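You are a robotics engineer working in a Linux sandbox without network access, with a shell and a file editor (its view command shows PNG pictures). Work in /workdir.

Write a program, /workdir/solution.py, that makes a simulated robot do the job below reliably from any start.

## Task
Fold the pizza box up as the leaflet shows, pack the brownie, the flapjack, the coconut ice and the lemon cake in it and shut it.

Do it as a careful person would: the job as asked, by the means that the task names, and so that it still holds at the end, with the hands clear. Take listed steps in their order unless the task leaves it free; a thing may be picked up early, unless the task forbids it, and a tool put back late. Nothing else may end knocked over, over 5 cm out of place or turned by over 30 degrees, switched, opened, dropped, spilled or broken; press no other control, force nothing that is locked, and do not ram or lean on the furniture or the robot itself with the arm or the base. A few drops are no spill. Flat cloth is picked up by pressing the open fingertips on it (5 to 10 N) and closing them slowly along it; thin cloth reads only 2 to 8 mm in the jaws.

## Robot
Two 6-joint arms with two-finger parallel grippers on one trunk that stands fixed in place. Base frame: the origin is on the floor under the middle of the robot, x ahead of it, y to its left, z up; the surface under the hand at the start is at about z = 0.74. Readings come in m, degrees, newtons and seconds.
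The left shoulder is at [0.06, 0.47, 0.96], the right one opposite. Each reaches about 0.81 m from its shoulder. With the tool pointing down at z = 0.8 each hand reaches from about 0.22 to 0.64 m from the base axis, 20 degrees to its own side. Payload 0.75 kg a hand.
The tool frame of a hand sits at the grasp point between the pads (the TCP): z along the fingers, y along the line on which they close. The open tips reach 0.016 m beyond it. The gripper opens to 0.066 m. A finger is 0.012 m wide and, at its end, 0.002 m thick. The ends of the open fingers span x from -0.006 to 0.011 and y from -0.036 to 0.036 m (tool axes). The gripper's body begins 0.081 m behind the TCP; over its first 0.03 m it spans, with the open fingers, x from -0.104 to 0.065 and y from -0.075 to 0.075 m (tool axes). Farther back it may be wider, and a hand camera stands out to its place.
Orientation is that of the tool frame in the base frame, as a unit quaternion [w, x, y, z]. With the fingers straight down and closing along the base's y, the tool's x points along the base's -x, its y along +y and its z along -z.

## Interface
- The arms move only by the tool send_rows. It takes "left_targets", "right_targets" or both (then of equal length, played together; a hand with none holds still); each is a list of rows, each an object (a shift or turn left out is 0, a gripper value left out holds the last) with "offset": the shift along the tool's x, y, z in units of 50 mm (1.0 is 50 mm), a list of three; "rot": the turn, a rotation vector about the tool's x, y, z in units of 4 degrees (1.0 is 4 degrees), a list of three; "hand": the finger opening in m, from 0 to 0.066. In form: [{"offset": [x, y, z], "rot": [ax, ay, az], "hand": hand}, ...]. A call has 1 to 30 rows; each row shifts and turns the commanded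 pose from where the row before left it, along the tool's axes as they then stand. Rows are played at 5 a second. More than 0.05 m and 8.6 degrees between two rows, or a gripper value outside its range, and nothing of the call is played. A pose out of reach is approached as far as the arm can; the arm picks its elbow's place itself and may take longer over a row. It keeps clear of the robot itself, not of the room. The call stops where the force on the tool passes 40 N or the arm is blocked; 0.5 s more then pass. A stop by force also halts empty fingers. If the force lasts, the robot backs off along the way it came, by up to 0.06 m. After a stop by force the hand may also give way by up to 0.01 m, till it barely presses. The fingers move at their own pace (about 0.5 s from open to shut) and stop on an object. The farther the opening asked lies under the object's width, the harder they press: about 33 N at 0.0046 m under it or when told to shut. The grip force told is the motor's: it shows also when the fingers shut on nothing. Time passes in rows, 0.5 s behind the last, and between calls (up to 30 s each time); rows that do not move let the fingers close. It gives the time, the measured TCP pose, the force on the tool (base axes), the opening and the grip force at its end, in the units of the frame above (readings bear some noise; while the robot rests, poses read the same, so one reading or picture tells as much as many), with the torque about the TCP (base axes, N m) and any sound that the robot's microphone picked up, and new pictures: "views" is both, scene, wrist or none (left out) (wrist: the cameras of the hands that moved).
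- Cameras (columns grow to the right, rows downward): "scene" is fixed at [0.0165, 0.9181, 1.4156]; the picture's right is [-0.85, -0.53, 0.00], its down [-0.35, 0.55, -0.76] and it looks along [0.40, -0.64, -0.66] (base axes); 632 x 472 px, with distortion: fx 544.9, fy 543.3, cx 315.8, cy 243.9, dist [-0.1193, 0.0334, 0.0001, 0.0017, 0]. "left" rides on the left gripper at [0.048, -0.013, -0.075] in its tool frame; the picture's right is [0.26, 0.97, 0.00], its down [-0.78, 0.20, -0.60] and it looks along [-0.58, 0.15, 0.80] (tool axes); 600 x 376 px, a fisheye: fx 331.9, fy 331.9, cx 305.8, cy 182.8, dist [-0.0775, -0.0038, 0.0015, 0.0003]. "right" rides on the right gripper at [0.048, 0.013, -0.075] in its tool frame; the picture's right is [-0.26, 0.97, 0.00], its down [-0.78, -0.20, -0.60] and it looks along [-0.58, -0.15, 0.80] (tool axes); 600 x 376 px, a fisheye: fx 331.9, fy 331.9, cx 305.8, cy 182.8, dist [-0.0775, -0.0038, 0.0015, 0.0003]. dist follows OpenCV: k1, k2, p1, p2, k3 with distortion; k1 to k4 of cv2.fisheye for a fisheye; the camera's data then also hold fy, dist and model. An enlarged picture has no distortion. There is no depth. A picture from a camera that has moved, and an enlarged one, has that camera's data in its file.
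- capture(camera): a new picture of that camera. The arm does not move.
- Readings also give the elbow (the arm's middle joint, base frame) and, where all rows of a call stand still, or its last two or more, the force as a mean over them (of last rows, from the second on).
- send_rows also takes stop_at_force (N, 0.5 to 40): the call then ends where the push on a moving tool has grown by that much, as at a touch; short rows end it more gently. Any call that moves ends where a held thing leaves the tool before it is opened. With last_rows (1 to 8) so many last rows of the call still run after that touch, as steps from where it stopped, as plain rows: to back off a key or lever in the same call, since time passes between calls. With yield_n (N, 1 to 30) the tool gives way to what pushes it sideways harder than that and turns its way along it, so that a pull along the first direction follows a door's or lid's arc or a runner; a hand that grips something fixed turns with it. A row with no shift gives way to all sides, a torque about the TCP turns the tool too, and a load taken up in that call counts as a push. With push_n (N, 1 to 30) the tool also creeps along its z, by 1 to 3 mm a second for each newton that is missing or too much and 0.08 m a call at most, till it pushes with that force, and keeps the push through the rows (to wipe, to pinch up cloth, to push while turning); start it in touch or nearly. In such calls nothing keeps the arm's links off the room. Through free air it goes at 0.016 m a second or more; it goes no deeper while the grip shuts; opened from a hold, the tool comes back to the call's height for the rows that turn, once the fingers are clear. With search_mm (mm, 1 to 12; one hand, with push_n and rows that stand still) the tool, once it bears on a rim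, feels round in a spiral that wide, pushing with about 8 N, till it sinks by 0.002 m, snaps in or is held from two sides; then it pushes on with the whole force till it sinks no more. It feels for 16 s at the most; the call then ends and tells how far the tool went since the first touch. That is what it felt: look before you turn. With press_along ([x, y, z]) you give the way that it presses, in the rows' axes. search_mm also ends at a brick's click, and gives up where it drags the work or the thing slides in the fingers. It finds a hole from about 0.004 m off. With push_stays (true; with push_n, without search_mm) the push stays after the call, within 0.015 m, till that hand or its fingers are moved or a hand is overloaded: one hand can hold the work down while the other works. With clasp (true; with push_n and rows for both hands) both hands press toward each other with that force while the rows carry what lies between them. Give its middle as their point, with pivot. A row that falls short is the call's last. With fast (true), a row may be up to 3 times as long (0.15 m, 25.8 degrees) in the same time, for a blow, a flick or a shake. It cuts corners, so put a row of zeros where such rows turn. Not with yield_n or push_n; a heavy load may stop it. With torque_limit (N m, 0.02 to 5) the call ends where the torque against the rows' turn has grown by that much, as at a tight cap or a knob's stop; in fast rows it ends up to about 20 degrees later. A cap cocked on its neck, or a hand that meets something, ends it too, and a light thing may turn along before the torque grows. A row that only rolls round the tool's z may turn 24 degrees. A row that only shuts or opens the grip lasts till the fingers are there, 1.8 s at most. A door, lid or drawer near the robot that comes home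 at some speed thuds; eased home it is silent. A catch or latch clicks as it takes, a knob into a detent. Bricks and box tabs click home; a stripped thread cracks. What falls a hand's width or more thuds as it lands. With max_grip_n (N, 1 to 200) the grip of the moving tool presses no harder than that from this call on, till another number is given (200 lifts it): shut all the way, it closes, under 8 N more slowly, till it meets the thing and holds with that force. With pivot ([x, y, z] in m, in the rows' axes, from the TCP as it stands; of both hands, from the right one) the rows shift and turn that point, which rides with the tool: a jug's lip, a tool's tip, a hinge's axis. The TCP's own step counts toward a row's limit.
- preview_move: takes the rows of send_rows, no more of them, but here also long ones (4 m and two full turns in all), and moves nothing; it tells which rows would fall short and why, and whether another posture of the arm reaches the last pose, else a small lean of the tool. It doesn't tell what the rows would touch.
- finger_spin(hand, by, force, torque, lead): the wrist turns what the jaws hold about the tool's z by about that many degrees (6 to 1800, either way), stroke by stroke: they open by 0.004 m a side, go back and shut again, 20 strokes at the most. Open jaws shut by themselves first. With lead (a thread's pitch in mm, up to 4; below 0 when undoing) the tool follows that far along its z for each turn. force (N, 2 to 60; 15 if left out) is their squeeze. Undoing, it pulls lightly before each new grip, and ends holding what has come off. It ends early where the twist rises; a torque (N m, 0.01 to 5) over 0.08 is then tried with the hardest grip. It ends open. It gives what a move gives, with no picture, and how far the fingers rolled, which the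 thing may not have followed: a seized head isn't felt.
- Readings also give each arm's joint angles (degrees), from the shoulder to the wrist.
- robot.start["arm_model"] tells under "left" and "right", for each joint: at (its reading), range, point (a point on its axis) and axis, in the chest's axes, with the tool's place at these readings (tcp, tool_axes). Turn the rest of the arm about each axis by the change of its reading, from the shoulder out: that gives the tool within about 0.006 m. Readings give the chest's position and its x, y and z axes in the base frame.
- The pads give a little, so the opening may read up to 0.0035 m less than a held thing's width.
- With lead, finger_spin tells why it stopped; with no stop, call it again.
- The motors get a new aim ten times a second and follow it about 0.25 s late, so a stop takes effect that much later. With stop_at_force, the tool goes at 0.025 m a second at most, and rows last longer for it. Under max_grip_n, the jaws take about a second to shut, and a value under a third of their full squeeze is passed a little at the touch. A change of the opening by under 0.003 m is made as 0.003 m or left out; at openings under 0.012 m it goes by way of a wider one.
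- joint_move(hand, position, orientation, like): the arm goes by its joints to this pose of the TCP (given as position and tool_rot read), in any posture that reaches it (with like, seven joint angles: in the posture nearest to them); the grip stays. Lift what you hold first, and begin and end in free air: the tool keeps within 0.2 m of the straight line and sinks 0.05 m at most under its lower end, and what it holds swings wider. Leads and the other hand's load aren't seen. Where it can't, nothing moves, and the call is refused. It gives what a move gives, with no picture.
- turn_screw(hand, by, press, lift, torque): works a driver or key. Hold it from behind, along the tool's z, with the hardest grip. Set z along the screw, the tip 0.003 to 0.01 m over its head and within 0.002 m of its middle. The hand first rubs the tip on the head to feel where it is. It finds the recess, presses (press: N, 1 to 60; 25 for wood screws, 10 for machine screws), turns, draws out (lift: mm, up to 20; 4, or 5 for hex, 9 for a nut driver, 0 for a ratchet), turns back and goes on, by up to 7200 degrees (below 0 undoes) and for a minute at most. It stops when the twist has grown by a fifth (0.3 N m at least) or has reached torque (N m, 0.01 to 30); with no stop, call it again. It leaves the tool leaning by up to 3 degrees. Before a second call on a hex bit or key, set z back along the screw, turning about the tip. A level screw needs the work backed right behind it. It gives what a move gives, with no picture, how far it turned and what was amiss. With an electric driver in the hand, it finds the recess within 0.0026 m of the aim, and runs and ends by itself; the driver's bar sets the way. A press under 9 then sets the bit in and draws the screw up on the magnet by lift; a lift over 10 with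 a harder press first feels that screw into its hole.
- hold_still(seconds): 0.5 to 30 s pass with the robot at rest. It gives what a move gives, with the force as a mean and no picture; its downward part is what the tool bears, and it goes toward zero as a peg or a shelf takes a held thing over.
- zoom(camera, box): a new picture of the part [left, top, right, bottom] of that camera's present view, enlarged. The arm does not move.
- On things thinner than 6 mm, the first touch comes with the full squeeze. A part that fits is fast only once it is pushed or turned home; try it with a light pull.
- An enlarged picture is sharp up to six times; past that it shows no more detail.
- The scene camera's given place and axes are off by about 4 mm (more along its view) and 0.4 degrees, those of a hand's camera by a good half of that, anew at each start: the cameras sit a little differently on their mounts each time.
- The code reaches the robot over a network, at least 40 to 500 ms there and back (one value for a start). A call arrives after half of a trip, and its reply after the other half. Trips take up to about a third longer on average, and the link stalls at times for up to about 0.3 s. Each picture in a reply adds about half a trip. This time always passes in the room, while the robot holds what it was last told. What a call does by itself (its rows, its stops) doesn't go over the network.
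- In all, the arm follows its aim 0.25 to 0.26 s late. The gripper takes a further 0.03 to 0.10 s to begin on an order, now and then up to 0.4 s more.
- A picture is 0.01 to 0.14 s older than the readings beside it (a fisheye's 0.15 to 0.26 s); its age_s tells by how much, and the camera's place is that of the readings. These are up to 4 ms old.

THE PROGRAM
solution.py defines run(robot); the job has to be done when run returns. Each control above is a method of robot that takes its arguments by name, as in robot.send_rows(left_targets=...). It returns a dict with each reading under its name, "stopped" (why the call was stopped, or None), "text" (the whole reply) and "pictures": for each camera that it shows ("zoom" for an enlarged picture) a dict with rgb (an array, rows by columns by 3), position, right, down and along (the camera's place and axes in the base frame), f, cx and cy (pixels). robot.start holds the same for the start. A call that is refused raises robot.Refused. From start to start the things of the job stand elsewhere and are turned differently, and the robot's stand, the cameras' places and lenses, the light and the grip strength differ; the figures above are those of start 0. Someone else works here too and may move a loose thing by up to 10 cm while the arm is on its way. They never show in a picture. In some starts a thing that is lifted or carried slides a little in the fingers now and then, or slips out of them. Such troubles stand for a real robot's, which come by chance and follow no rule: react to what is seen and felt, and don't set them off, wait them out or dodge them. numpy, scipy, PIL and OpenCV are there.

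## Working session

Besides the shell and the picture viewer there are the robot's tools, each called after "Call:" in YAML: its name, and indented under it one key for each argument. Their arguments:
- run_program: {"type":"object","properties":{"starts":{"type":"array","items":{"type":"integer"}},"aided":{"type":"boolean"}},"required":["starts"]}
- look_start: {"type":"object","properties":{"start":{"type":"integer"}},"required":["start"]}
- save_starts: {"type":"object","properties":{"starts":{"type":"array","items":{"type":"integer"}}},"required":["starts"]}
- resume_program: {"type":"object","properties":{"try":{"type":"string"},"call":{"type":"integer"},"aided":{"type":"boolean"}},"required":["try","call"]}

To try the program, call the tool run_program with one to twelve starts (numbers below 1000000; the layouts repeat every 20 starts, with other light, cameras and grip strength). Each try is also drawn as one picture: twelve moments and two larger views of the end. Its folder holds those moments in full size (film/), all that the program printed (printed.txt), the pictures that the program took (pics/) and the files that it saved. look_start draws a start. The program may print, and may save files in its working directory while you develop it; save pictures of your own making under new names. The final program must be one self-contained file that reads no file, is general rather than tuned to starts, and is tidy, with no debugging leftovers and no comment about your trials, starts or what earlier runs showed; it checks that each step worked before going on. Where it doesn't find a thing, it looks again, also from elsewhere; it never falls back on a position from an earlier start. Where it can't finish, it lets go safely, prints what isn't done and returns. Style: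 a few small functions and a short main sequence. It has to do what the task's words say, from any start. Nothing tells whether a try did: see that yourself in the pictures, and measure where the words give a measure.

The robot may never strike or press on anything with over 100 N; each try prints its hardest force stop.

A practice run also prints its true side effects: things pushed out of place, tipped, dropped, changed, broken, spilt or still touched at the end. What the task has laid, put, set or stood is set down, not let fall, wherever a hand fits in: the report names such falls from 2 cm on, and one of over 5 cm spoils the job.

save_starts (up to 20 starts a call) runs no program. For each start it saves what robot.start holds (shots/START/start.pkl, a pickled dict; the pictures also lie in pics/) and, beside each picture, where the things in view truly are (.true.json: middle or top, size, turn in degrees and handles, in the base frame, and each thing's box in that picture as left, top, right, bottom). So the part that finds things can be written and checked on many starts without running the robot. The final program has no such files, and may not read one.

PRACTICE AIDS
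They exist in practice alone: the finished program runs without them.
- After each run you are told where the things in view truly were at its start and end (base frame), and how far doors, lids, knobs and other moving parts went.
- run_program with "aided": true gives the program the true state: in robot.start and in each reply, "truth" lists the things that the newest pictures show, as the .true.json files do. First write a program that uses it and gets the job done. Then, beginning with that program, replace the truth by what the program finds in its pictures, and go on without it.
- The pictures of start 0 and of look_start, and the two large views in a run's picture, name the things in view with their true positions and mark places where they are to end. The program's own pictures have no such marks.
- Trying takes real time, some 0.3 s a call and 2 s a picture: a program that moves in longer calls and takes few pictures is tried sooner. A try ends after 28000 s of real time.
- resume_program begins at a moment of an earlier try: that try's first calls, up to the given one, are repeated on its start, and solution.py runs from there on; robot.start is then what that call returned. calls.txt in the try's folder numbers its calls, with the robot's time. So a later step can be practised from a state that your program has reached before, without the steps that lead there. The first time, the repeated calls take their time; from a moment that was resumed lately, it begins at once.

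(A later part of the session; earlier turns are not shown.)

View /workdir/tmp/a.png

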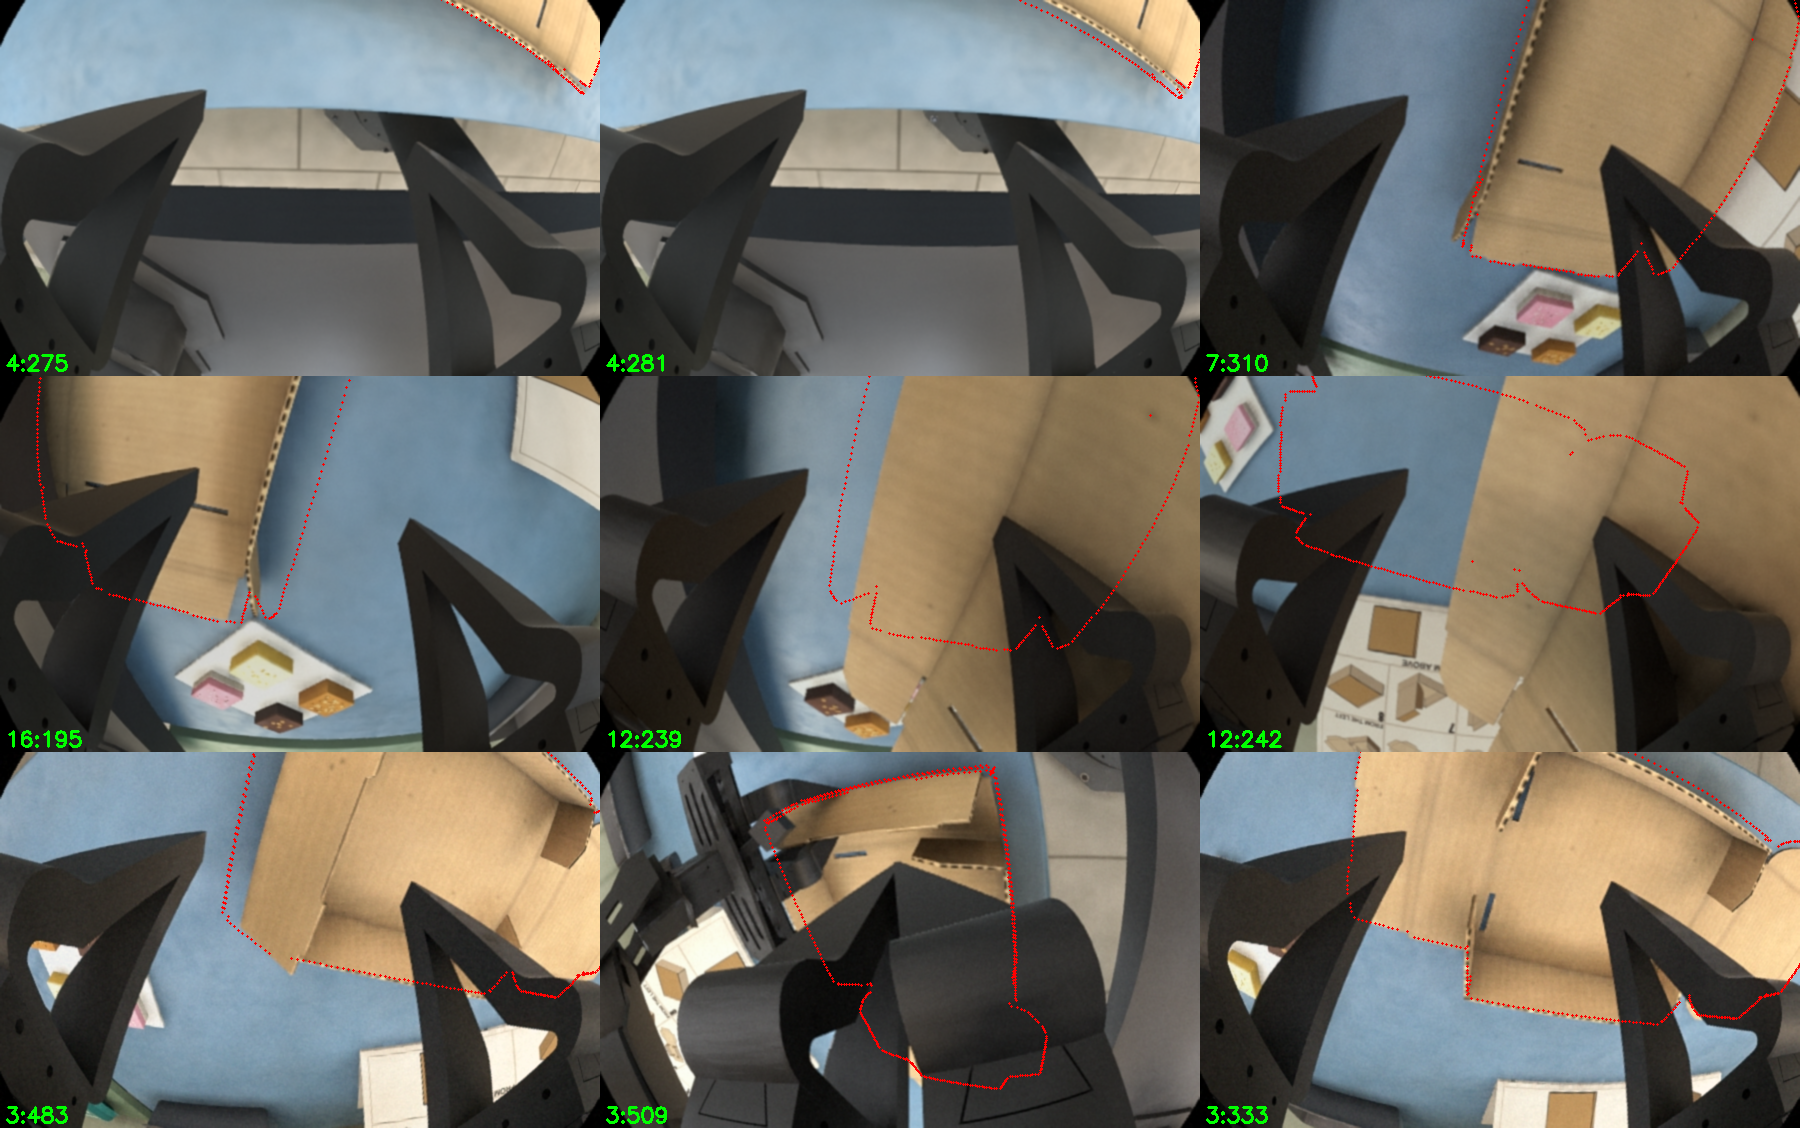

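```bash
cd /workdir && awk '/^-- front/{f=1} f' runs/060_start3/log.txt | cut -c1-140 | awk '/seen 4[0-9][0-9]/{n++} n>=4' | head -78
```

```text
  seen 464 [412,240,-27] e1,2,1 n121,3 F=35 T=5(-5) I=93(+6) NS=79 nf=82 nb=98 FS=80 ff=80 fb=98
  room 20 40 [0,0]
l#465 @363,142,113 e0,-1,-2 F0,0,2 M-2,3 a0,0 g65.7/0
l#466 @363,142,45 e0,1,-1 F2,-1,0 M0,1 a3,3 g65.7/0
l#467 @363,142,2 e-1,2,0 F1,2,22 M87,-22 a1,6 g66.0/1
l#468 @364,144,2 e-1,2,0 F2,3,22 M80,-18 a-6,9 g61.6/2
l#469 @364,144,2 e1,4,0 F1,3,22 M79,-21 a-7,12 g56.2/4
l#470 @366,147,4 e0,3,0 F0,-2,15 M52,-10 a2,5 g51.3/1 F=46
l#471 @367,150,6 e-1,3,-1 F-4,-6,19 M49,-2 a13,-10 g45.5/0 F=57
l#472 @369,153,9 e-1,5,-2 F-4,-7,21 M36,-17 a27,-20 g38.5/0 nf=85 NS=78 F=72 ff=85
l#473 @370,157,10 e-2,4,-1 F-5,-8,31 M40,-20 a32,-31 g37.1/4 nf=87 F=79 I=88 ff=87 [416,241,-29]
  STOP 474 stopped in row 2 (left hand): the held thing left the tool; the commanded pose is now the 
l#476 @371,159,12 e-1,6,-1 F3,-8,26 M30,1 a28,-33 g31.5/1 nf=104 F=93 I=72 ff=105 [416,242,-29]
l#476 @371,159,12 e-1,6,-1 F3,-8,26 M30,1 a28,-33 g31.5/1
  reached 83 from 37
l#478 @372,160,11 e-1,6,0 F-4,0,15 M24,4 a18,-20 g30.7/0 nf=100 ff=101 FS=78
l#479 @363,142,4 e3,7,0 F-2,7,19 M68,-19 a0,6 g66.0/0 nf=82 F=54 I=75 ff=80 [417,244,-29]
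l#480 @367,149,108 e1,1,0 F0,0,-2 M0,3 a2,0 g66.0/0
l#481 @368,151,125 e0,1,0 F0,1,-2 M-8,-1 a-1,-1 g66.0/0
l#482 @368,151,125 e0,1,0 F-1,0,-2 M0,-2 a-1,-1 g66.0/0
  seen 483 [417,244,-29] e3,4,1 n105,12 F=54 T=5(-5) I=75(+26) NS=77 nf=82 nb=98 FS=78 ff=80 fb=98
CKPT fold_front 483 t865
--- lock_front
l#484 @387,186,125 e1,0,-1 F2,-1,-1 M1,-1 a1,-1 g66.0/0
l#485 @387,186,125 e1,1,-1 F3,-1,-1 M-3,-1 a1,-1 g66.0/0
  seen 486 [417,244,-29] e3,2,1 n111,3 F=54 T=5(-5) I=75(+27) NS=77 nf=82 nb=98 FS=78 ff=80 fb=98
  carry 360,146,0
l#487 @337,291,110 e1,0,-1 F3,-1,-1 M-3,3 a1,-1 g34.1/0
l#488 @337,291,79 e0,1,1 F1,0,1 M1,-1 a2,1 g34.1/0
l#489 @337,291,29 e0,1,0 F1,-1,1 M-1,2 a0,2 g34.1/0
l#490 @337,291,29 e1,2,0 F2,-1,5 M-13,-7 a1,-2 g2.0/26 nf=86 NS=88 [411,247,-29]
l#491 @265,146,29 e1,1,0 F-2,3,2 M19,-6 a1,-1 g2.0/26 [350,141,-1]
l#492 @265,146,29 e0,0,-1 F-2,2,0 M0,-1 a0,1 g21.8/0 nf=82 NS=81
l#493 @265,146,79 e0,0,-1 F0,0,-2 M-2,2 a0,-1 g21.8/0
l#494 @360,76,125 e1,3,-2 F-2,2,-1 M3,-3 a2,2 g66.0/0
l#495 @360,76,125 e1,3,-2 F-2,3,0 M2,-3 a2,0 g66.0/0
  seen 496 [350,141,-1] e5,2,0 n73,4 F=53(+4) T=5(-5) I=75(+28) NS=81(-7) nf=82 nb=98 FS=78 ff=80 fb=98
  room 20 32 
l#497 @383,28,110 e-1,0,-2 F-4,5,0 M-1,0 a0,4 g52.0/0
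l#498 @383,28,108 e-1,0,-6 F1,-2,0 M0,5 a0,4 g52.0/0
l#499 @384,44,60 e1,3,-6 F3,-6,0 M-1,4 a7,-4 g49.1/0 I=81 [350,143,-1]
l#500 @384,68,53 e2,13,-20 F3,-4,-2 M1,1 a31,-5 g43.3/0 F=41 I=93 ff=77 [344,194,2]
l#501 @384,64,58 e-1,5,-10 F-3,3,0 M0,-4 a12,5 g40.4/0 I=83 ff=74 [343,189,1]
l#502 @384,60,36 e0,5,-13 F0,0,1 M-1,2 a15,-5 g27.8/0 F=19 I=94 ff=52 [344,196,2]
l#503 @384,55,20 e3,6,-5 F-2,5,6 M28,-8 a14,-7 g20.0/13 T=11 I=85 FS=73 [358,195,-2 tilt1]
l#504 @384,55,20 e3,5,-5 F0,3,8 M42,2 a13,-5 g19.8/20 [358,194,-2 tilt1]
l#505 @384,54,19 e3,5,-4 F-2,5,7 M44,-2 a13,-5 g19.8/20
l#506 @384,54,19 e3,5,-5 F-4,5,6 M23,-9 a13,-5 g20.2/9 ff=51
r#507 @281,61,147 e-4,1,2 F-2,-3,0 M-4,4 a-1,-1 g0.0/18 [359,193,-2 tilt1]
r#508 @281,61,147 e-3,2,2 F0,-2,-1 M-3,2 a0,-1 g0.0/18
  UNSEEN 509 [359,193,-2] e-4,-50,1 n74,40 F=19(+71) T=12(+67) I=85(+15) NS=80(+9) nf=81(+9) nb=97 FS=73(+16) ff=51(+39) fb=98
r#510 @296,60,66 e0,0,1 F-1,0,1 M-1,2 a1,0 g0.0/18
r#511 @296,60,66 e1,0,0 F-2,-4,0 M2,3 a0,-1 g0.0/18
r#512 @296,60,56 e-8,-5,-14 F0,0,1 M0,-1 a-7,27 g0.0/19 I=87
r#513 @296,60,56 e-18,-10,-31 F1,1,2 M-6,2 a-16,57 g0.0/18 F=17 [361,194,-3 tilt1]
r#514 @296,60,56 e-24,-13,-41 F2,1,3 M-1,36 a-13,82 g0.0/18 F=14 T=8 I=91 ff=47 [361,195,-4 tilt1]
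  REACH 515 ["ow 1 (row 1: the arm would meet the robot's body; short by 0.008 m and 2.0 degrees)"]
  STOPPED the right arm was held up
r#516 @272,47,14 e0,-1,0 F-2,-3,0 M1,-5 a-3,0 g0.0/18
r#517 @281,61,147 e-1,1,0 F0,1,-2 M2,-5 a0,1 g0.0/18
l#518 @384,54,19 e2,2,-7 F0,0,1 M-1,-4 a8,-5 g30.2/0 T=5 ff=50 [361,197,-4]
l#519 @384,54,115 e-1,1,-2 F0,0,-2 M-3,-5 a4,-3 g30.2/0 F=27 T=3 I=82 ff=64 [361,192,-4]
  REACH 520 ['ow 3 (row 3: the arm would meet the other arm; short by 0.025 m and 4.0 degrees)']
  REFUSED joint_move it found no way there; nothing moved
  STOPPED the right arm was held up
r#521 @344,-15,178 e0,0,0 F2,5,0 M-3,0 a0,0 g65.8/0
  REACH 522 ['ow 1 (row 1: the arm would meet the other arm; short by 0.048 m and 7.0 degrees)']
  REFUSED joint_move it found no way there; nothing moved
  STOPPED the right arm was held up
r#523 @343,-14,178 e0,0,0 F2,5,0 M-4,1 a0,0 g65.8/0
  REACH 524 ['ow 1 (row 1: the arm would meet the other arm; short by 0.049 m and 7.0 degrees)']
  REFUSED joint_move it found no way there; nothing moved
  STOPPED the right arm was held up
r#525 @342,-14,178 e0,0,0 F2,4,0 M-10,-2 a0,0 g65.8/0
  REACH 526 ['ow 1 (row 1: the arm would meet the other arm; short by 0.049 m and 7.0 degrees)']
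  REFUSED joint_move it found no way there; nothing moved
  STOPPED the right arm was held up
r#527 @342,-14,178 e0,0,0 F2,4,1 M-4,0 a0,0 g65.8/0
```

```bash
cd /workdir && for s in 7; do grep -B4 -A1 "STOP .*limit" runs/060_start$s/log.txt | grep -v STOPPED | cut -c1-110; done; grep -B12 -A3 "REACH 186" runs/060_start16/log.txt | cut -c1-120
```

```text
l#98 @421,240,1 e0,2,1 F1,0,14 M-17,36 a13,-8 g61.1/5
l#99 @421,240,2 e1,3,1 F2,1,28 M-32,79 a13,-9 g60.7/9
l#100 @420,240,3 e0,3,1 F7,4,29 M-23,84 a6,-1 g60.7/11 FS=6
l#101 @420,240,4 e-4,2,0 F11,10,34 M-17,92 a-3,15 g60.7/16 [313,198,25]
  STOP 102 stopped in row 1 (left hand): the force on the tool passed its limit at 40 N (the readings
--
l#176 @279,132,1 e1,-1,1 F-1,1,18 M25,-51 a-6,11 g61.1/1
l#177 @279,132,1 e1,-1,1 F-1,0,23 M43,-62 a-7,12 g60.7/6
l#178 @280,132,2 e0,-1,1 F-2,1,28 M41,-86 a-6,6 g60.7/8
l#179 @280,132,3 e0,-1,0 F-7,-4,27 M31,-76 a-2,-1 g59.9/9 NS=2
  STOP 180 stopped in row 1 (left hand): the force on the tool passed its limit at 40 N (the readings
--
l#192 @286,135,1 e-2,2,1 F-2,2,19 M25,-60 a-3,13 g62.2/0
l#193 @286,135,1 e0,2,1 F-2,3,21 M34,-62 a-3,12 g59.2/7
l#194 @288,136,2 e-2,2,1 F-4,-1,30 M45,-90 a-3,13 g59.2/8
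l#195 @288,136,3 e-1,2,0 F-7,-2,26 M29,-67 a3,2 g58.8/11 [384,164,15]
  STOP 196 stopped in row 1 (left hand): the force on the tool passed its limit at 40 N (the readings
--
l#233 @307,147,1 e0,2,1 F0,2,22 M24,-67 a-3,13 g60.3/0
l#234 @307,147,1 e0,2,1 F-1,2,24 M30,-61 a-2,14 g59.9/6
l#235 @308,147,2 e-1,2,1 F-4,1,32 M40,-99 a-2,13 g59.6/8
l#236 @309,147,3 e-1,2,0 F-8,-2,27 M26,-78 a6,2 g59.6/11 NS=3
  STOP 237 stopped in row 1 (left hand): the force on the tool passed its limit at 40 N (the readings
l#174 @382,99,2 e0,1,1 F0,-2,17 M-1,18 a16,5 g65.0/0
l#175 @380,100,2 e0,1,1 F2,-1,16 M17,55 a14,3 g59.2/0
l#176 @380,100,2 e-1,2,1 F2,0,17 M18,62 a14,3 g56.8/5
l#177 @377,100,4 e0,2,0 F4,-3,16 M13,55 a9,7 g53.0/3 FS=44
l#178 @374,101,7 e0,3,0 F6,-2,19 M21,53 a2,25 g48.0/0 FS=57
l#179 @371,101,10 e0,4,-1 F9,-3,20 M22,45 a-10,33 g42.0/0 FS=72
l#180 @367,102,11 e0,4,-1 F8,-3,23 M26,34 a-17,38 g35.2/0 FS=88
l#181 @363,103,12 e0,4,-1 F6,-3,23 M16,21 a-23,43 g27.5/0 FS=103
l#182 @359,104,11 e0,4,-1 F5,-3,28 M13,4 a-24,43 g19.0/0 FS=118
l#183 @355,104,9 e0,3,0 F4,-2,28 M13,-6 a-19,39 g13.0/0 FS=133
  STOP 184 stopped in row 1 (left hand): the held thing left the tool; the commanded pose is now the 
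  STOP 186 stopped in row 2 (left hand): the held thing left the tool; the commanded pose is now the 
  REACH 186 ["w 2 (row 2: the arm would meet the robot's body; short by 0.003 m and 0.0 degrees)"]
l#188 @353,105,7 e3,3,0 F4,-2,24 M62,-43 a-10,14 g8.3/29 FS=144 ff=-21 fb=-21 [275,72,-12]
l#188 @353,105,7 e3,3,0 F4,-2,24 M62,-43 a-10,14 g8.3/29
l#188 @353,105,7 e3,3,0 F4,-2,24 M62,-43 a-10,14 g8.3/29
```

```bash
cd /workdir && wc -l dev/*.py && cat mk.sh && cat dev/arm.py
```

```text
  279 dev/arm.py
   43 dev/cake.py
   68 dev/cal.py
  138 dev/dbg.py
    1 dev/e1.py
   19 dev/e_id.py
    7 dev/e_loc.py
   16 dev/e_run.py
  116 dev/lid.py
   36 dev/main.py
  303 dev/ops.py
  118 dev/pack.py
  163 dev/room.py
  225 dev/see.py
 1532 total
#!/bin/bash
# mk.sh [extra dev files]: the program, plus e.g. "dbg e1"
cd /workdir; out=""; for f in arm see cake cal room ops lid pack main "$@"; do out="$out dev/$f.py"; done; cat $out > solution.py; python3 -m py_compile solution.py; date
"""Fold the pizza box, pack the four cakes and shut it.

Lengths are in mm and angles in degrees. The world frame is the base frame with z = 0 on the table.
The box frame has its origin in the middle of the box's floor, v toward the lid and u across.
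"""
import re
from contextlib import suppress

import cv2
import numpy as np
from scipy import ndimage
from scipy.optimize import least_squares
from scipy.spatial.transform import Rotation

X, Y, Z = np.eye(3)
TABLE = 740.0
DOWN = np.diag([-1.0, 1.0, -1.0])
OPEN = 66.0


class Trouble(Exception):
    """A step that cannot be done."""


class Stopped(Trouble):
    """A move that was cut short."""


def rot(axis, degrees=1.0):
    return Rotation.from_rotvec(np.multiply.outer(degrees, axis), degrees=True).as_matrix()


def rotvec(R):
    return Rotation.from_matrix(R).as_rotvec(degrees=True)


def sin(degrees):
    return np.sin(np.radians(degrees))


def cos(degrees):
    return np.cos(np.radians(degrees))


def atan(y, x):
    return np.degrees(np.arctan2(y, x))


def norm(v):
    return np.linalg.norm(v, axis=-1)


def vec(*values):
    return np.array(values, float)


# ------------------------------------------------------------------ arms
UPPER, FORE, WRIST = np.hypot(60, 300), 300.0, 199.7
TIP = vec(2.5, 0, 16)
FLANGE = np.array([[0, 0, 1], [0, 1, 0], [-1, 0, 0.0]])
LIMITS = np.array([[-175, 175], [-102, 68], [24, 176], [-172, 172], [8, 124], [-172, 172.0]])
NEUTRAL = vec(0, 0, 90, 0, 60, 0)
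STIFFNESS = vec(43, 265, 227, 10, 60, 10)
SAG = vec(0, 2.3, 2.0, 5, 4, 0)


def tool(yaw, lean=0, toward=0):
    """Fingers down, turned by `yaw`, with the wrist leaning toward the compass direction `toward`."""
    return rot(vec(-sin(toward), cos(toward), 0), lean) @ rot(Z, yaw) @ DOWN


def shoulder(side):
    return vec(60, 470 * side, 960 - TABLE)


def kinematics(side, q):
    """The point between the fingertips, the tool's axes, and each joint's axis and place."""
    p, R, joints = shoulder(side), np.eye(3), []
    links = (0 * X, vec(60, 0, 300), 0 * X, FORE * X, 0 * X, WRIST * X + FLANGE @ TIP)
    for axis, angle, link in zip((-side * Z, Y, Y, -side * X, Y, -side * X), q - vec(0, 0, 90, 0, 0, 0), links):
        joints.append((R @ axis, p))
        R = R @ rot(axis, angle)
        p = p + R @ link
    return p, R @ FLANGE, np.array(joints)


def posture(side, p, R, near=NEUTRAL):
    """The joint angles that put the fingertips at p with axes R, with the wrist's rolls nearest to `near`."""
    w = p - R @ (TIP + WRIST * Z) - shoulder(side)
    d = np.minimum(norm(w), UPPER + FORE - 1e-3)
    heading, rise = atan(w[..., 1], w[..., 0]), atan(w[..., 2], norm(w[..., :2]))
    a = np.degrees(np.arccos((UPPER ** 2 + d ** 2 - FORE ** 2) / (2 * UPPER * d)))
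    b = np.degrees(np.arccos((FORE ** 2 + d ** 2 - UPPER ** 2) / (2 * FORE * d)))
    M = (rot(Y, rise - b) @ rot(Z, -heading) @ R @ FLANGE.T).T
    q = np.stack([-side * heading, 90 - rise - a - atan(60, 300), a + b + atan(60, 300), -side * atan(M[0, 1], -M[0, 2]),
                  atan(np.hypot(M[0, 1], M[0, 2]), M[0, 0]), -side * atan(M[1, 0], M[2, 0])], -1)
    return near + (q - near + 180) % 360 - 180


def slack(q):
    """Degrees left to the nearest joint limit or to a straight wrist."""
    return np.minimum(q - LIMITS[:, 0], LIMITS[:, 1] - q).min(-1)


def hull(gap):
    """The outermost points of a hand, from its fingertips' middle in tool axes."""
    half = [(26, gap / 2 + 26, -71), (-30, gap / 2 + 26, -71), (16, 75, -88), (-20, 75, -88), (16, 75, -114),
            (-20, 75, -114), (63, 28, -86), (63, 28, -110), (-110, 22, -105), (-114, 22, -150), (0, 35, -216)]
    return np.array(half + [(x, -y, z) for x, y, z in half])


def push(force, lever=0 * X):
    """The load of a force (N) that the hand is to exert at `lever` from the fingertips' middle."""
    return np.r_[force, np.cross(lever, force) / 1000]


FREE = push(0 * X)


class Hand:
    """One arm, commanded in true poses: joint offsets, sag, friction and softness are allowed for.

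    A waypoint is (fingertips' middle, tool axes, opening, load), with the load as `push` gives it."""

    def __init__(self, robot, name):
        self.robot, self.name, self.side = robot, name, 1 if name == 'left' else -1
        self.offsets, self.mount_error, self.gains = np.zeros(6), np.zeros(6), np.ones(3)
        self.opening, self.parked, self.height, self.other = OPEN, False, 110, None
        self.read(robot.start)
        picture, (p, R, _) = robot.start['pictures'][name], kinematics(self.side, self.q)
        axes = np.transpose([picture['right'], picture['down'], picture['along']])
        self.mount = (R.T @ (1000 * np.array(picture['position']) - TABLE * Z - p),
                      R.T @ Rotation.from_matrix(axes).as_matrix())
        self.sync()

    def read(self, reply):
        get = lambda key: np.array(reply[f'{self.name}_{key}'])
        R = Rotation.from_quat(get('tool_rot'), scalar_first=True).as_matrix()
        self.q = posture(self.side, 1000 * get('position') - TABLE * Z + R @ TIP, R, np.delete(get('joint angles'), 2))
        self.reply, self.force, self.moment = reply, get('ft_force'), get('moment')
        self.gap, self.squeeze = 1000 * get('opening'), get('gripper_force')

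    def sync(self):
        """Command the pose that the arm is in, so that the rows have a known pose to count from."""
        self.aim, self.target, self.load, self.lead, self.trim = self.q, self.q, FREE, np.zeros(6), np.zeros(6)
        self.sent = self.q + self.give(self.q, FREE)[0]
        p, R, _ = kinematics(self.side, self.sent)
        try:
            self.read(self.robot.joint_move(
                hand=self.name, position=list((p - R @ TIP + TABLE * Z) / 1000), like=list(np.insert(self.sent, 2, 0)),
                orientation=list(Rotation.from_matrix(R).as_quat(scalar_first=True))))
        except self.robot.Refused:
            self.sent = self.q

    def give(self, q, load):
        """How far each joint must be commanded past q to bear the arm and the load, and the play of its friction."""
        p, R, joints = kinematics(self.side, q)
        tip, mass = (np.cross(joints[:, 0], point - joints[:, 1]) / 1000 for point in (p, p - 116 * R[:, 2]))
        bend = np.degrees(np.c_[tip, joints[:, 0]] @ load / STIFFNESS)
        return SAG * mass[:, 2] + bend, vec(0.23, 1.58 * abs(mass[1, 2]), 0.45, 0.17, 0.13, 0.3)

    def pose(self):
        return kinematics(self.side, self.q + self.offsets)[:2]

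    def goal(self):
        return kinematics(self.side, self.aim + self.offsets)[:2]

    def camera(self, q, offsets, mount_error):
        p, R, _ = kinematics(self.side, q + offsets)
        return p + R @ (self.mount[0] + mount_error[:3]), R @ rot(mount_error[3:]) @ self.mount[1]

    def rows(self, q, opening, load):
        """One row to the joint angles q, or two where one would be too long."""
        give, play = self.give(q, load)
        self.lead = np.clip(self.lead + 7 * (q + self.trim - self.target), -play, play)
        self.target = q + self.trim
        p0, R0, _ = kinematics(self.side, self.sent)
        self.aim, self.load, self.sent = q, load, q + give + self.trim + self.lead
        p1, R1, _ = kinematics(self.side, self.sent)
        shift, turn = R0.T @ (p1 - R1 @ TIP - p0 + R0 @ TIP), rotvec(R0.T @ R1)
        n = int(max(norm(shift) / 49, norm(turn) / 8.5)) + 1
        grip = {} if opening is None else {'hand': float(np.clip(opening, 0, OPEN)) / 1000}
        self.opening = self.opening if opening is None else opening
        return [{'offset': list(shift @ rot(turn, i / n) / 50 / n), 'rot': list(turn / 4 / n), **grip} for i in range(n)]

    def steps(self, waypoints, step):
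        """Joint angles, opening and load for each row along straight lines through the waypoints."""
        q, p0, R0, g0, f0 = self.aim + self.offsets, *self.goal(), self.opening, self.load
        for p, R, g, f in waypoints:
            r, t = rotvec(R @ R0.T), 0
            dt = full = 1 / np.ceil(max(norm(p - p0) / step, norm(r) / 7.6, 0.1))
            while t < 1 - 1e-6:
                s = min(1, t + dt)
                then = posture(self.side, p0 + s * (p - p0), rot(r, s) @ R0, q)
                if slack(then - self.offsets) < min(0, slack(q - self.offsets) - 0.5):
                    raise Stopped(f'the {self.name} arm cannot reach far enough')
                if abs(then - q).max() > 16:
                    dt /= 2
                    continue
                q, t, dt = then, s, min(full, 2 * dt)
                yield q - self.offsets, None if g is None else g0 + s * (g - g0), f0 + s * (f - f0)
            p0, R0, g0, f0 = p, R, g0 if g is None else g, f

    def play(self, steps, **options):
        """Play the steps, going on after a slip in the fingers; tells whether there was none."""
        steps, self.parked = list(steps), False
        rows = [(i, row) for i, step in enumerate(steps) for row in self.rows(*step)]
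        for first in range(0, len(rows), 30):
            owners, targets = zip(*rows[first:first + 30])
            reply = self.robot.send_rows(**{self.name + '_targets': list(targets)}, **options)
            self.read(reply)
            if reply['stopped'] or 'out of reach' in reply['text']:
                self.sync()
                if f'{self.other.name} hand' in (reply['stopped'] or ''):
                    self.other.read(reply)
                    self.other.sync()
                slip = re.search(r'(?:row (\d+).*)?held thing left', reply['stopped'] or '')
                if not slip:
                    raise Stopped(f'the {self.name} arm was held up')
                self.play(steps[owners[int(slip[1] or 0) - 1]:], **options)
                return False
        return True

    def move(self, *waypoints, step=35, **options):
        return self.play(self.steps(waypoints, step), **options)

    def go(self, p, R=None, opening=None, load=FREE, **options):
        return self.move((p, self.goal()[1] if R is None else R, opening, load), **options)

    def grip(self, opening, newtons):
        return self.play([(self.aim, opening, self.load)], max_grip_n=newtons)

    def travel(self, p, R, opening=None, height=None):
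        """Go up, swing across above the work by the joints, and go down to p."""
        (here, attitude), height = self.goal(), height or self.height
        steps = list(self.steps([(vec(*here[:2], height), attitude, None, FREE)], 40)) if here[2] < height - 5 else []
        start = (steps[-1][0] if steps else self.aim) + self.offsets
        end = posture(self.side, vec(*p[:2], max(height, p[2])), R)
        if slack(end - self.offsets) < 0:
            raise Stopped(f'the {self.name} arm cannot reach far enough')
        way = [kinematics(self.side, q) for q in np.linspace(start, end, 11)]
        pace = max(max(norm(a[0] - b[0]) / 42, norm(rotvec(a[1].T @ b[1])) / 7.8) for a, b in zip(way, way[1:]))
        for q in np.linspace(start, end, int(max(10 * pace, abs(end - start).max() / 16)) + 2)[1:]:
            point, axes, _ = kinematics(self.side, q)
            steps.append((posture(self.side, vec(*point[:2], max(height, point[2])), axes, q) - self.offsets, opening, FREE))
        self.trim = np.zeros(6)
        self.play(steps)
        if p[2] < height:
            self.go(p, R)

    def park(self):
        if not self.parked:
            self.travel(vec(280, 410 * self.side, 240 + 30 * self.side), tool(0), OPEN, max(140, self.height, self.goal()[0][2]))
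            self.parked = True

    def retreat(self):
        """Ease the grip, and draw back and up out of whatever the hand was doing."""
        p, R = self.pose()
        if p[2] < 110:
            with suppress(Stopped):
                self.go(p, R)
                self.grip(min(OPEN, self.gap + 28), 200)
            with suppress(Stopped):
                self.move(*[(p - 15 * R[:, 2] + z * Z, R, None, FREE) for z in (0, 115 - p[2])])

    def settle(self, tolerance=2):
        """Correct what is left between the hand and its goal."""
        for _ in range(3):
            (p, _), (goal, R) = self.pose(), self.goal()
            if norm(goal - p) < tolerance:
                return
            self.trim = self.trim + posture(self.side, goal + 0.7 * (goal - p), R, self.aim) - self.offsets - self.aim
            self.play([(self.aim, None, self.load)])

    def look(self):
        self.play([(self.aim, None, self.load)])
        return View(self.robot.capture(camera=self.name)['pictures'][self.name], self)
```

```bash
cd /workdir && cat dev/see.py
```

```text
# ------------------------------------------------------------------ the box as hinged panels
def mirrored(half):
    return half + [(-u, v) for u, v in half[::-1]]


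def make_panels():
    """name: (parent, middle of its crease, direction from the crease outward, outline), all as laid flat."""
    panels = {
        'floor': (None, (0, 0), 0, mirrored([(86.5, -91.6), (86.5, 91.6)])),
        'front': ('floor', (0, -91.6), -90, mirrored([(88.5, -142.6), (88.5, -91.6)])),
        'top': ('front', (0, -142.6), -90, mirrored([(84.5, -149.3), (84.5, -142.6)])),
        'inner': ('top', (0, -149.3), -90, mirrored([(31, -198), (32, -201), (64, -201), (65, -198), (82, -198),
                                                     (84.5, -149.3)])),
        'back': ('floor', (0, 91.6), 90, mirrored([(87, 91.6), (87, 143)])),
        'lid': ('back', (0, 143), 90, mirrored([(81.6, 143), (81.6, 316)])),
        'flap': ('lid', (0, 316), 90, mirrored([(78, 316), (66.5, 358.5)]))}
    wing = [(81.6, 150), (91, 151.5), (99, 156), (108, 166), (117, 179), (126, 196), (126, 293), (81.6, 309.5)]
    ear = [(90, 88.3), (136.5, 88.3), (136.5, 127), (126, 147.5), (90, 147.5)]
    for name, s in (('near', -1), ('far', 1)):
        outline = [(86.5 * s, -88.3), (138 * s, -88.3), (138 * s, 88.3), (86.5 * s, 88.3)]
        panels[f'{name} side'] = ('floor', (86.5 * s, 0), 90 - 90 * s, outline)
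        panels[f'{name} wing'] = ('lid', (81.6 * s, 245), 90 - 90 * s, [(u * s, v) for u, v in wing])
        for end, e in (('front', -1), ('back', 1)):
            panels[f'{name} {end} ear'] = (f'{name} side', (113 * s, 88.3 * e), 90 * e, [(u * s, v * e) for u, v in ear])
    return panels


def edge_points(outline):
    """Points along an outline in the card's middle plane, with their outward normals."""
    corners = np.c_[outline, np.full(len(outline), 1.5)]
    sense = np.sign(cv2.contourArea(np.float32(outline), True))
    found = [(a + (b - a) * s / norm(b - a), sense * np.cross(b - a, Z) / norm(b - a))
             for a, b in zip(corners, np.roll(corners, -1, 0)) for s in np.arange(3, norm(b - a) - 2, 4)]
    return np.array(found).transpose(1, 0, 2)


PANELS = make_panels()
NAMES = list(PANELS)
EDGES = [edge_points(outline) for *_, outline in PANELS.values()]
EDGE_OWNER = np.concatenate([np.full(edge.shape[1], i) for i, edge in enumerate(EDGES)])
EDGE_POINT, EDGE_NORMAL = np.concatenate(EDGES, 1)


class Box:
    """Where the box lies (x, y, yaw), how far each of its creases is folded, and how sure that is."""

    def __init__(self, place, folds=None):
        self.place, self.folds, self.doubts = np.array(place, float), dict(folds or dict.fromkeys(NAMES, 0.0)), {}

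    def expect(self, name, fold, doubt):
        self.folds[name], self.doubts[name] = fold, doubt

    def axes(self):
        return rot(Z, self.place[2])

    def at(self, u, v, z=0):
        return vec(*self.place[:2], 0) + self.axes() @ vec(u, v, z)

    def frames(self):
        """For each panel, the turn and shift that take it from the flat blank into the world."""
        frames = {None: (self.axes(), self.at(0, 0))}
        for name, (parent, crease, outward, _) in PANELS.items():
            (R, t), pivot = frames[parent], vec(*crease, 1.5)
            fold = rot(vec(sin(outward), -cos(outward), 0), self.folds[name])
            frames[name] = R @ fold, t + R @ (pivot - fold @ pivot)
        return [np.array([frames[name][k] for name in NAMES]) for k in (0, 1)]

    def point(self, name, u, v, z=1.5):
        """Where the point (u, v, z) of the flat blank now is, on the named panel."""
        R, t = (part[NAMES.index(name)] for part in self.frames())
        return R @ vec(u, v, z) + t

    def top(self):
        return self.edges(Z)[0][:, 2].max()

    def edges(self, eye, which=slice(None)):
        """Edge points as they show from `eye`, their outward normals and the directions they run in."""
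        R, t = (part[EDGE_OWNER[which]] for part in self.frames())
        p, out = np.einsum('nij,nj->ni', R, EDGE_POINT[which]) + t, np.einsum('nij,nj->ni', R, EDGE_NORMAL[which])
        face = R[:, :, 2] * np.sign(np.sum(R[:, :, 2] * (eye - p), 1))[:, None]
        return p + 1.5 * face * (np.sum(out * (eye - p), 1) < 0)[:, None], out, np.cross(face, out)

    def covers(self, eye, points):
        """Whether the rays from `eye` through the points meet the box."""
        hit = np.zeros(len(points), bool)
        for (*_, outline), R, t in zip(PANELS.values(), *self.frames()):
            o, d = (eye - t) @ R, (points - eye) @ R
            s = (1.5 - o[2]) / (d[:, 2] + 1e-9)
            corners = cv2.convexHull(np.float32(outline))[:, 0]
            a, b = np.roll(corners, -1, 0) - corners, (o + s[:, None] * d)[:, None, :2] - corners
            hit |= (s > 0) & np.all(a[:, 0] * b[..., 1] > a[:, 1] * b[..., 0], 1)
        return hit

    def outline(self, eye):
        """The edge points on the box's silhouette from `eye`, and unit steps from them away from the box."""
        p, out, along = self.edges(eye)
        away = np.cross(along, p - eye)
        away *= (np.sign(np.sum(away * out, 1)) / norm(away))[:, None]
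        which = np.flatnonzero(~self.covers(eye, p + 3 * away) & ~self.covers(eye, p + 7 * away))
        return which, p[which], away[which]


# ------------------------------------------------------------------ seeing the box
CARD = vec(215, 182, 135)


class View:
    """A hand camera's picture. `kind` is 1 on card, -1 on the table and 0 elsewhere."""

    def __init__(self, picture, hand):
        self.picture, self.hand, self.q = picture, hand, hand.q.copy()
        self.develop()

    def develop(self):
        """Apply the hand's calibration as it now stands."""
        self.eye, self.axes = self.hand.camera(self.q, self.hand.offsets, self.hand.mount_error)
        self.rgb = cv2.GaussianBlur(np.float32(self.picture['rgb'] * self.hand.gains), (0, 0), 0.7)
        self.contrast = self.rgb[..., 0] - self.rgb[..., 2]
        self.warmth = self.contrast / (self.rgb.sum(2) + 60)
        self.kind = np.float32(self.warmth > 0.08) - np.float32(self.warmth < -0.04)

    def balance(self):
        """Take the camera's colour cast from the card, if the picture shows enough of it."""
        card = self.rgb[(self.warmth > 0.07) & (self.picture['rgb'].max(2) < 250)]
        if len(card) > 25000:
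            gains = self.hand.gains * CARD / np.median(card, 0)
            self.hand.gains = gains / gains.mean()
            self.develop()
        return self

    def project(self, points, nudge=np.zeros(6)):
        """Pixels of world points; `nudge` shifts and turns the camera about the hand's fingertips."""
        pivot = self.eye + self.axes @ vec(0, 30, 100)
        d = ((points - pivot - nudge[:3]) @ rot(nudge[3:]) + pivot - self.eye) @ self.axes
        r, c = norm(d[..., :2]) + 1e-9, self.picture
        t = np.minimum(np.arctan2(r, d[..., 2]), 1.5)
        t = t * np.polyval([*c['dist'][3::-1], 1], t * t) / r
        return d[..., :2] * t[..., None] * (c['f'], c['fy']) + (c['cx'], c['cy'])

    def sample(self, image, pixels, order=1):
        return ndimage.map_coordinates(image, [pixels[..., 1], pixels[..., 0]], order=order)

    def agreement(self, box):
        """How many points of the box's silhouette have card just inside and table just outside, and how many have not."""
        _, p, away = box.outline(self.eye)
        inside, outside = (self.sample(self.kind, self.project(p + s * away), 0) for s in (-3, 3))
        return np.sum((inside > 0) & (outside < 0)), np.sum((inside < 0) | (outside > 0))

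    def score(self, box):
        return np.subtract(*self.agreement(box))

    def search(self, box, reach, spin):
        """The box at the best of a grid of places around its own."""
        _, p, away = box.outline(self.eye)
        steps = np.arange(-reach, reach + 1, 10.0)
        shifts = np.stack(np.meshgrid(steps, steps, [0]), -1).reshape(-1, 1, 3)
        centre, best = box.at(0, 0), (-np.inf, 0)
        for turn in np.arange(-spin, spin + 1, 3.0):
            inside, outside = (self.sample(self.kind, self.project(
                (p[::4] + s * away[::4] - centre) @ rot(Z, turn).T + centre + shifts), 0) for s in (-9, 9))
            scores = np.sum((inside > 0) & (outside < 0), 1) - 0.5 * np.sum((inside < 0) | (outside > 0), 1)
            if scores.max() > best[0]:
                best = scores.max(), vec(*shifts[scores.argmax(), 0, :2], turn)
        return Box(box.place + best[1], box.folds)

    def edge_offsets(self, pixels, normals, reach):
        """Distances along the normals to the nearest change from card to table (NaN where there is none)."""
        steps = np.arange(-reach - 3, reach + 3.1, 0.5)
        line = pixels[:, None] + steps[:, None] * normals[:, None]
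        contrast, kind = self.sample(self.contrast, line), self.sample(self.kind, line, 0)
        slope = contrast[:, 4:-8] - contrast[:, 8:-4]
        strength = np.where((kind[:, :-12] > 0) & (kind[:, 12:] < 0), slope, 0) * (1 - 0.3 * abs(steps[6:-6]) / reach)
        rows, best = np.arange(len(pixels)), np.clip(strength.argmax(1), 1, slope.shape[1] - 2)
        before, at, after = (slope[rows, best + k] for k in (-1, 0, 1))
        fine = np.clip(0.5 * (before - after) / np.minimum(before - 2 * at + after, -1e-3), -1, 1)
        return np.where(strength[rows, best] > 10, steps[6:-6][best] + 0.5 * fine, np.nan)

    def fit(self, box, place_sd, camera_sd, fold_sd):
        """Fit the box's place, its folds and the camera to the silhouette.

        Returns the fitted box, the camera's nudge, the covariance and the number of edge points that agree."""
        names = list(fold_sd)
        sd = np.r_[np.repeat(place_sd, (2, 1)), np.repeat(camera_sd, 3), [fold_sd[name] for name in names]]
        x = np.zeros(len(sd))
        model = lambda x: Box(box.place + x[:3], {**box.folds, **{n: box.folds[n] + d for n, d in zip(names, x[9:])}})
        for reach in (30, 20, 12, 7, 4, 3):
            which, p, away = model(x).outline(self.eye)
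            pixels = self.project(p, x[3:9])
            normals = self.project(p + away, x[3:9]) - pixels
            normals /= norm(normals)[:, None] + 1e-9
            offsets = self.edge_offsets(pixels, normals, reach)
            which, pixels, normals, offsets = (a[np.isfinite(offsets)] for a in (which, pixels, normals, offsets))
            J = np.transpose([np.sum((self.project(model(y).edges(self.eye, which)[0], y[3:9]) - pixels) * normals, 1)
                              for y in x + 1e-4 * np.eye(len(x))]) / 1e-4
            step, scale = np.zeros(len(x)), max(0.6, reach / 6)
            for _ in range(10):
                weight = 0.3 / (scale ** 2 + (offsets - J @ step) ** 2)
                information = J.T @ (J * weight[:, None]) + np.diag(sd ** -2.0)
                step = np.linalg.solve(information, J.T @ (weight * offsets) - x / sd ** 2)
            x = x + step
        return model(x), x[3:9], np.linalg.inv(information), np.sum(abs(offsets - J @ step) < 1.2)

    def refold(self, box, name, doubt):
        """The box with one fold at the angle, near its own, that matches the picture best."""
        trials = [(Box(box.place, {**box.folds, name: box.folds[name] + change}), change)
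                  for change in np.arange(-3 * doubt, 3 * doubt + 1, 4) if box.folds[name] + change > -2]
        return max(trials, key=lambda trial: self.score(trial[0]) - (trial[1] / doubt) ** 2)[0]

    def follow(self, box, reach=60, spin=12):
        """Bring the box's place and folds up to date, if the picture shows it well; tells whether it does."""
        fits = []
        for seen in (box, self.search(box, reach, spin)):
            seen = self.fit(seen, (8, 3), (0.5, 0.15), {})[0]
            for name in (name for name, doubt in box.doubts.items() if doubt > 8):
                seen = self.refold(seen, name, box.doubts[name])
            fits.append(self.fit(seen, (8, 3), (0.5, 0.15), box.doubts))
        seen, _, covariance, _ = fits[int(self.score(fits[1][0]) > self.score(fits[0][0]) + 6)]
        agreeing, against = self.agreement(seen)
        if agreeing < 30 or against > 0.2 * agreeing:
            return False
        box.place, box.folds = seen.place, seen.folds
        box.doubts = dict(zip(box.doubts, np.maximum(3.5, np.sqrt(np.diag(covariance)[9:]))))
        return True
```

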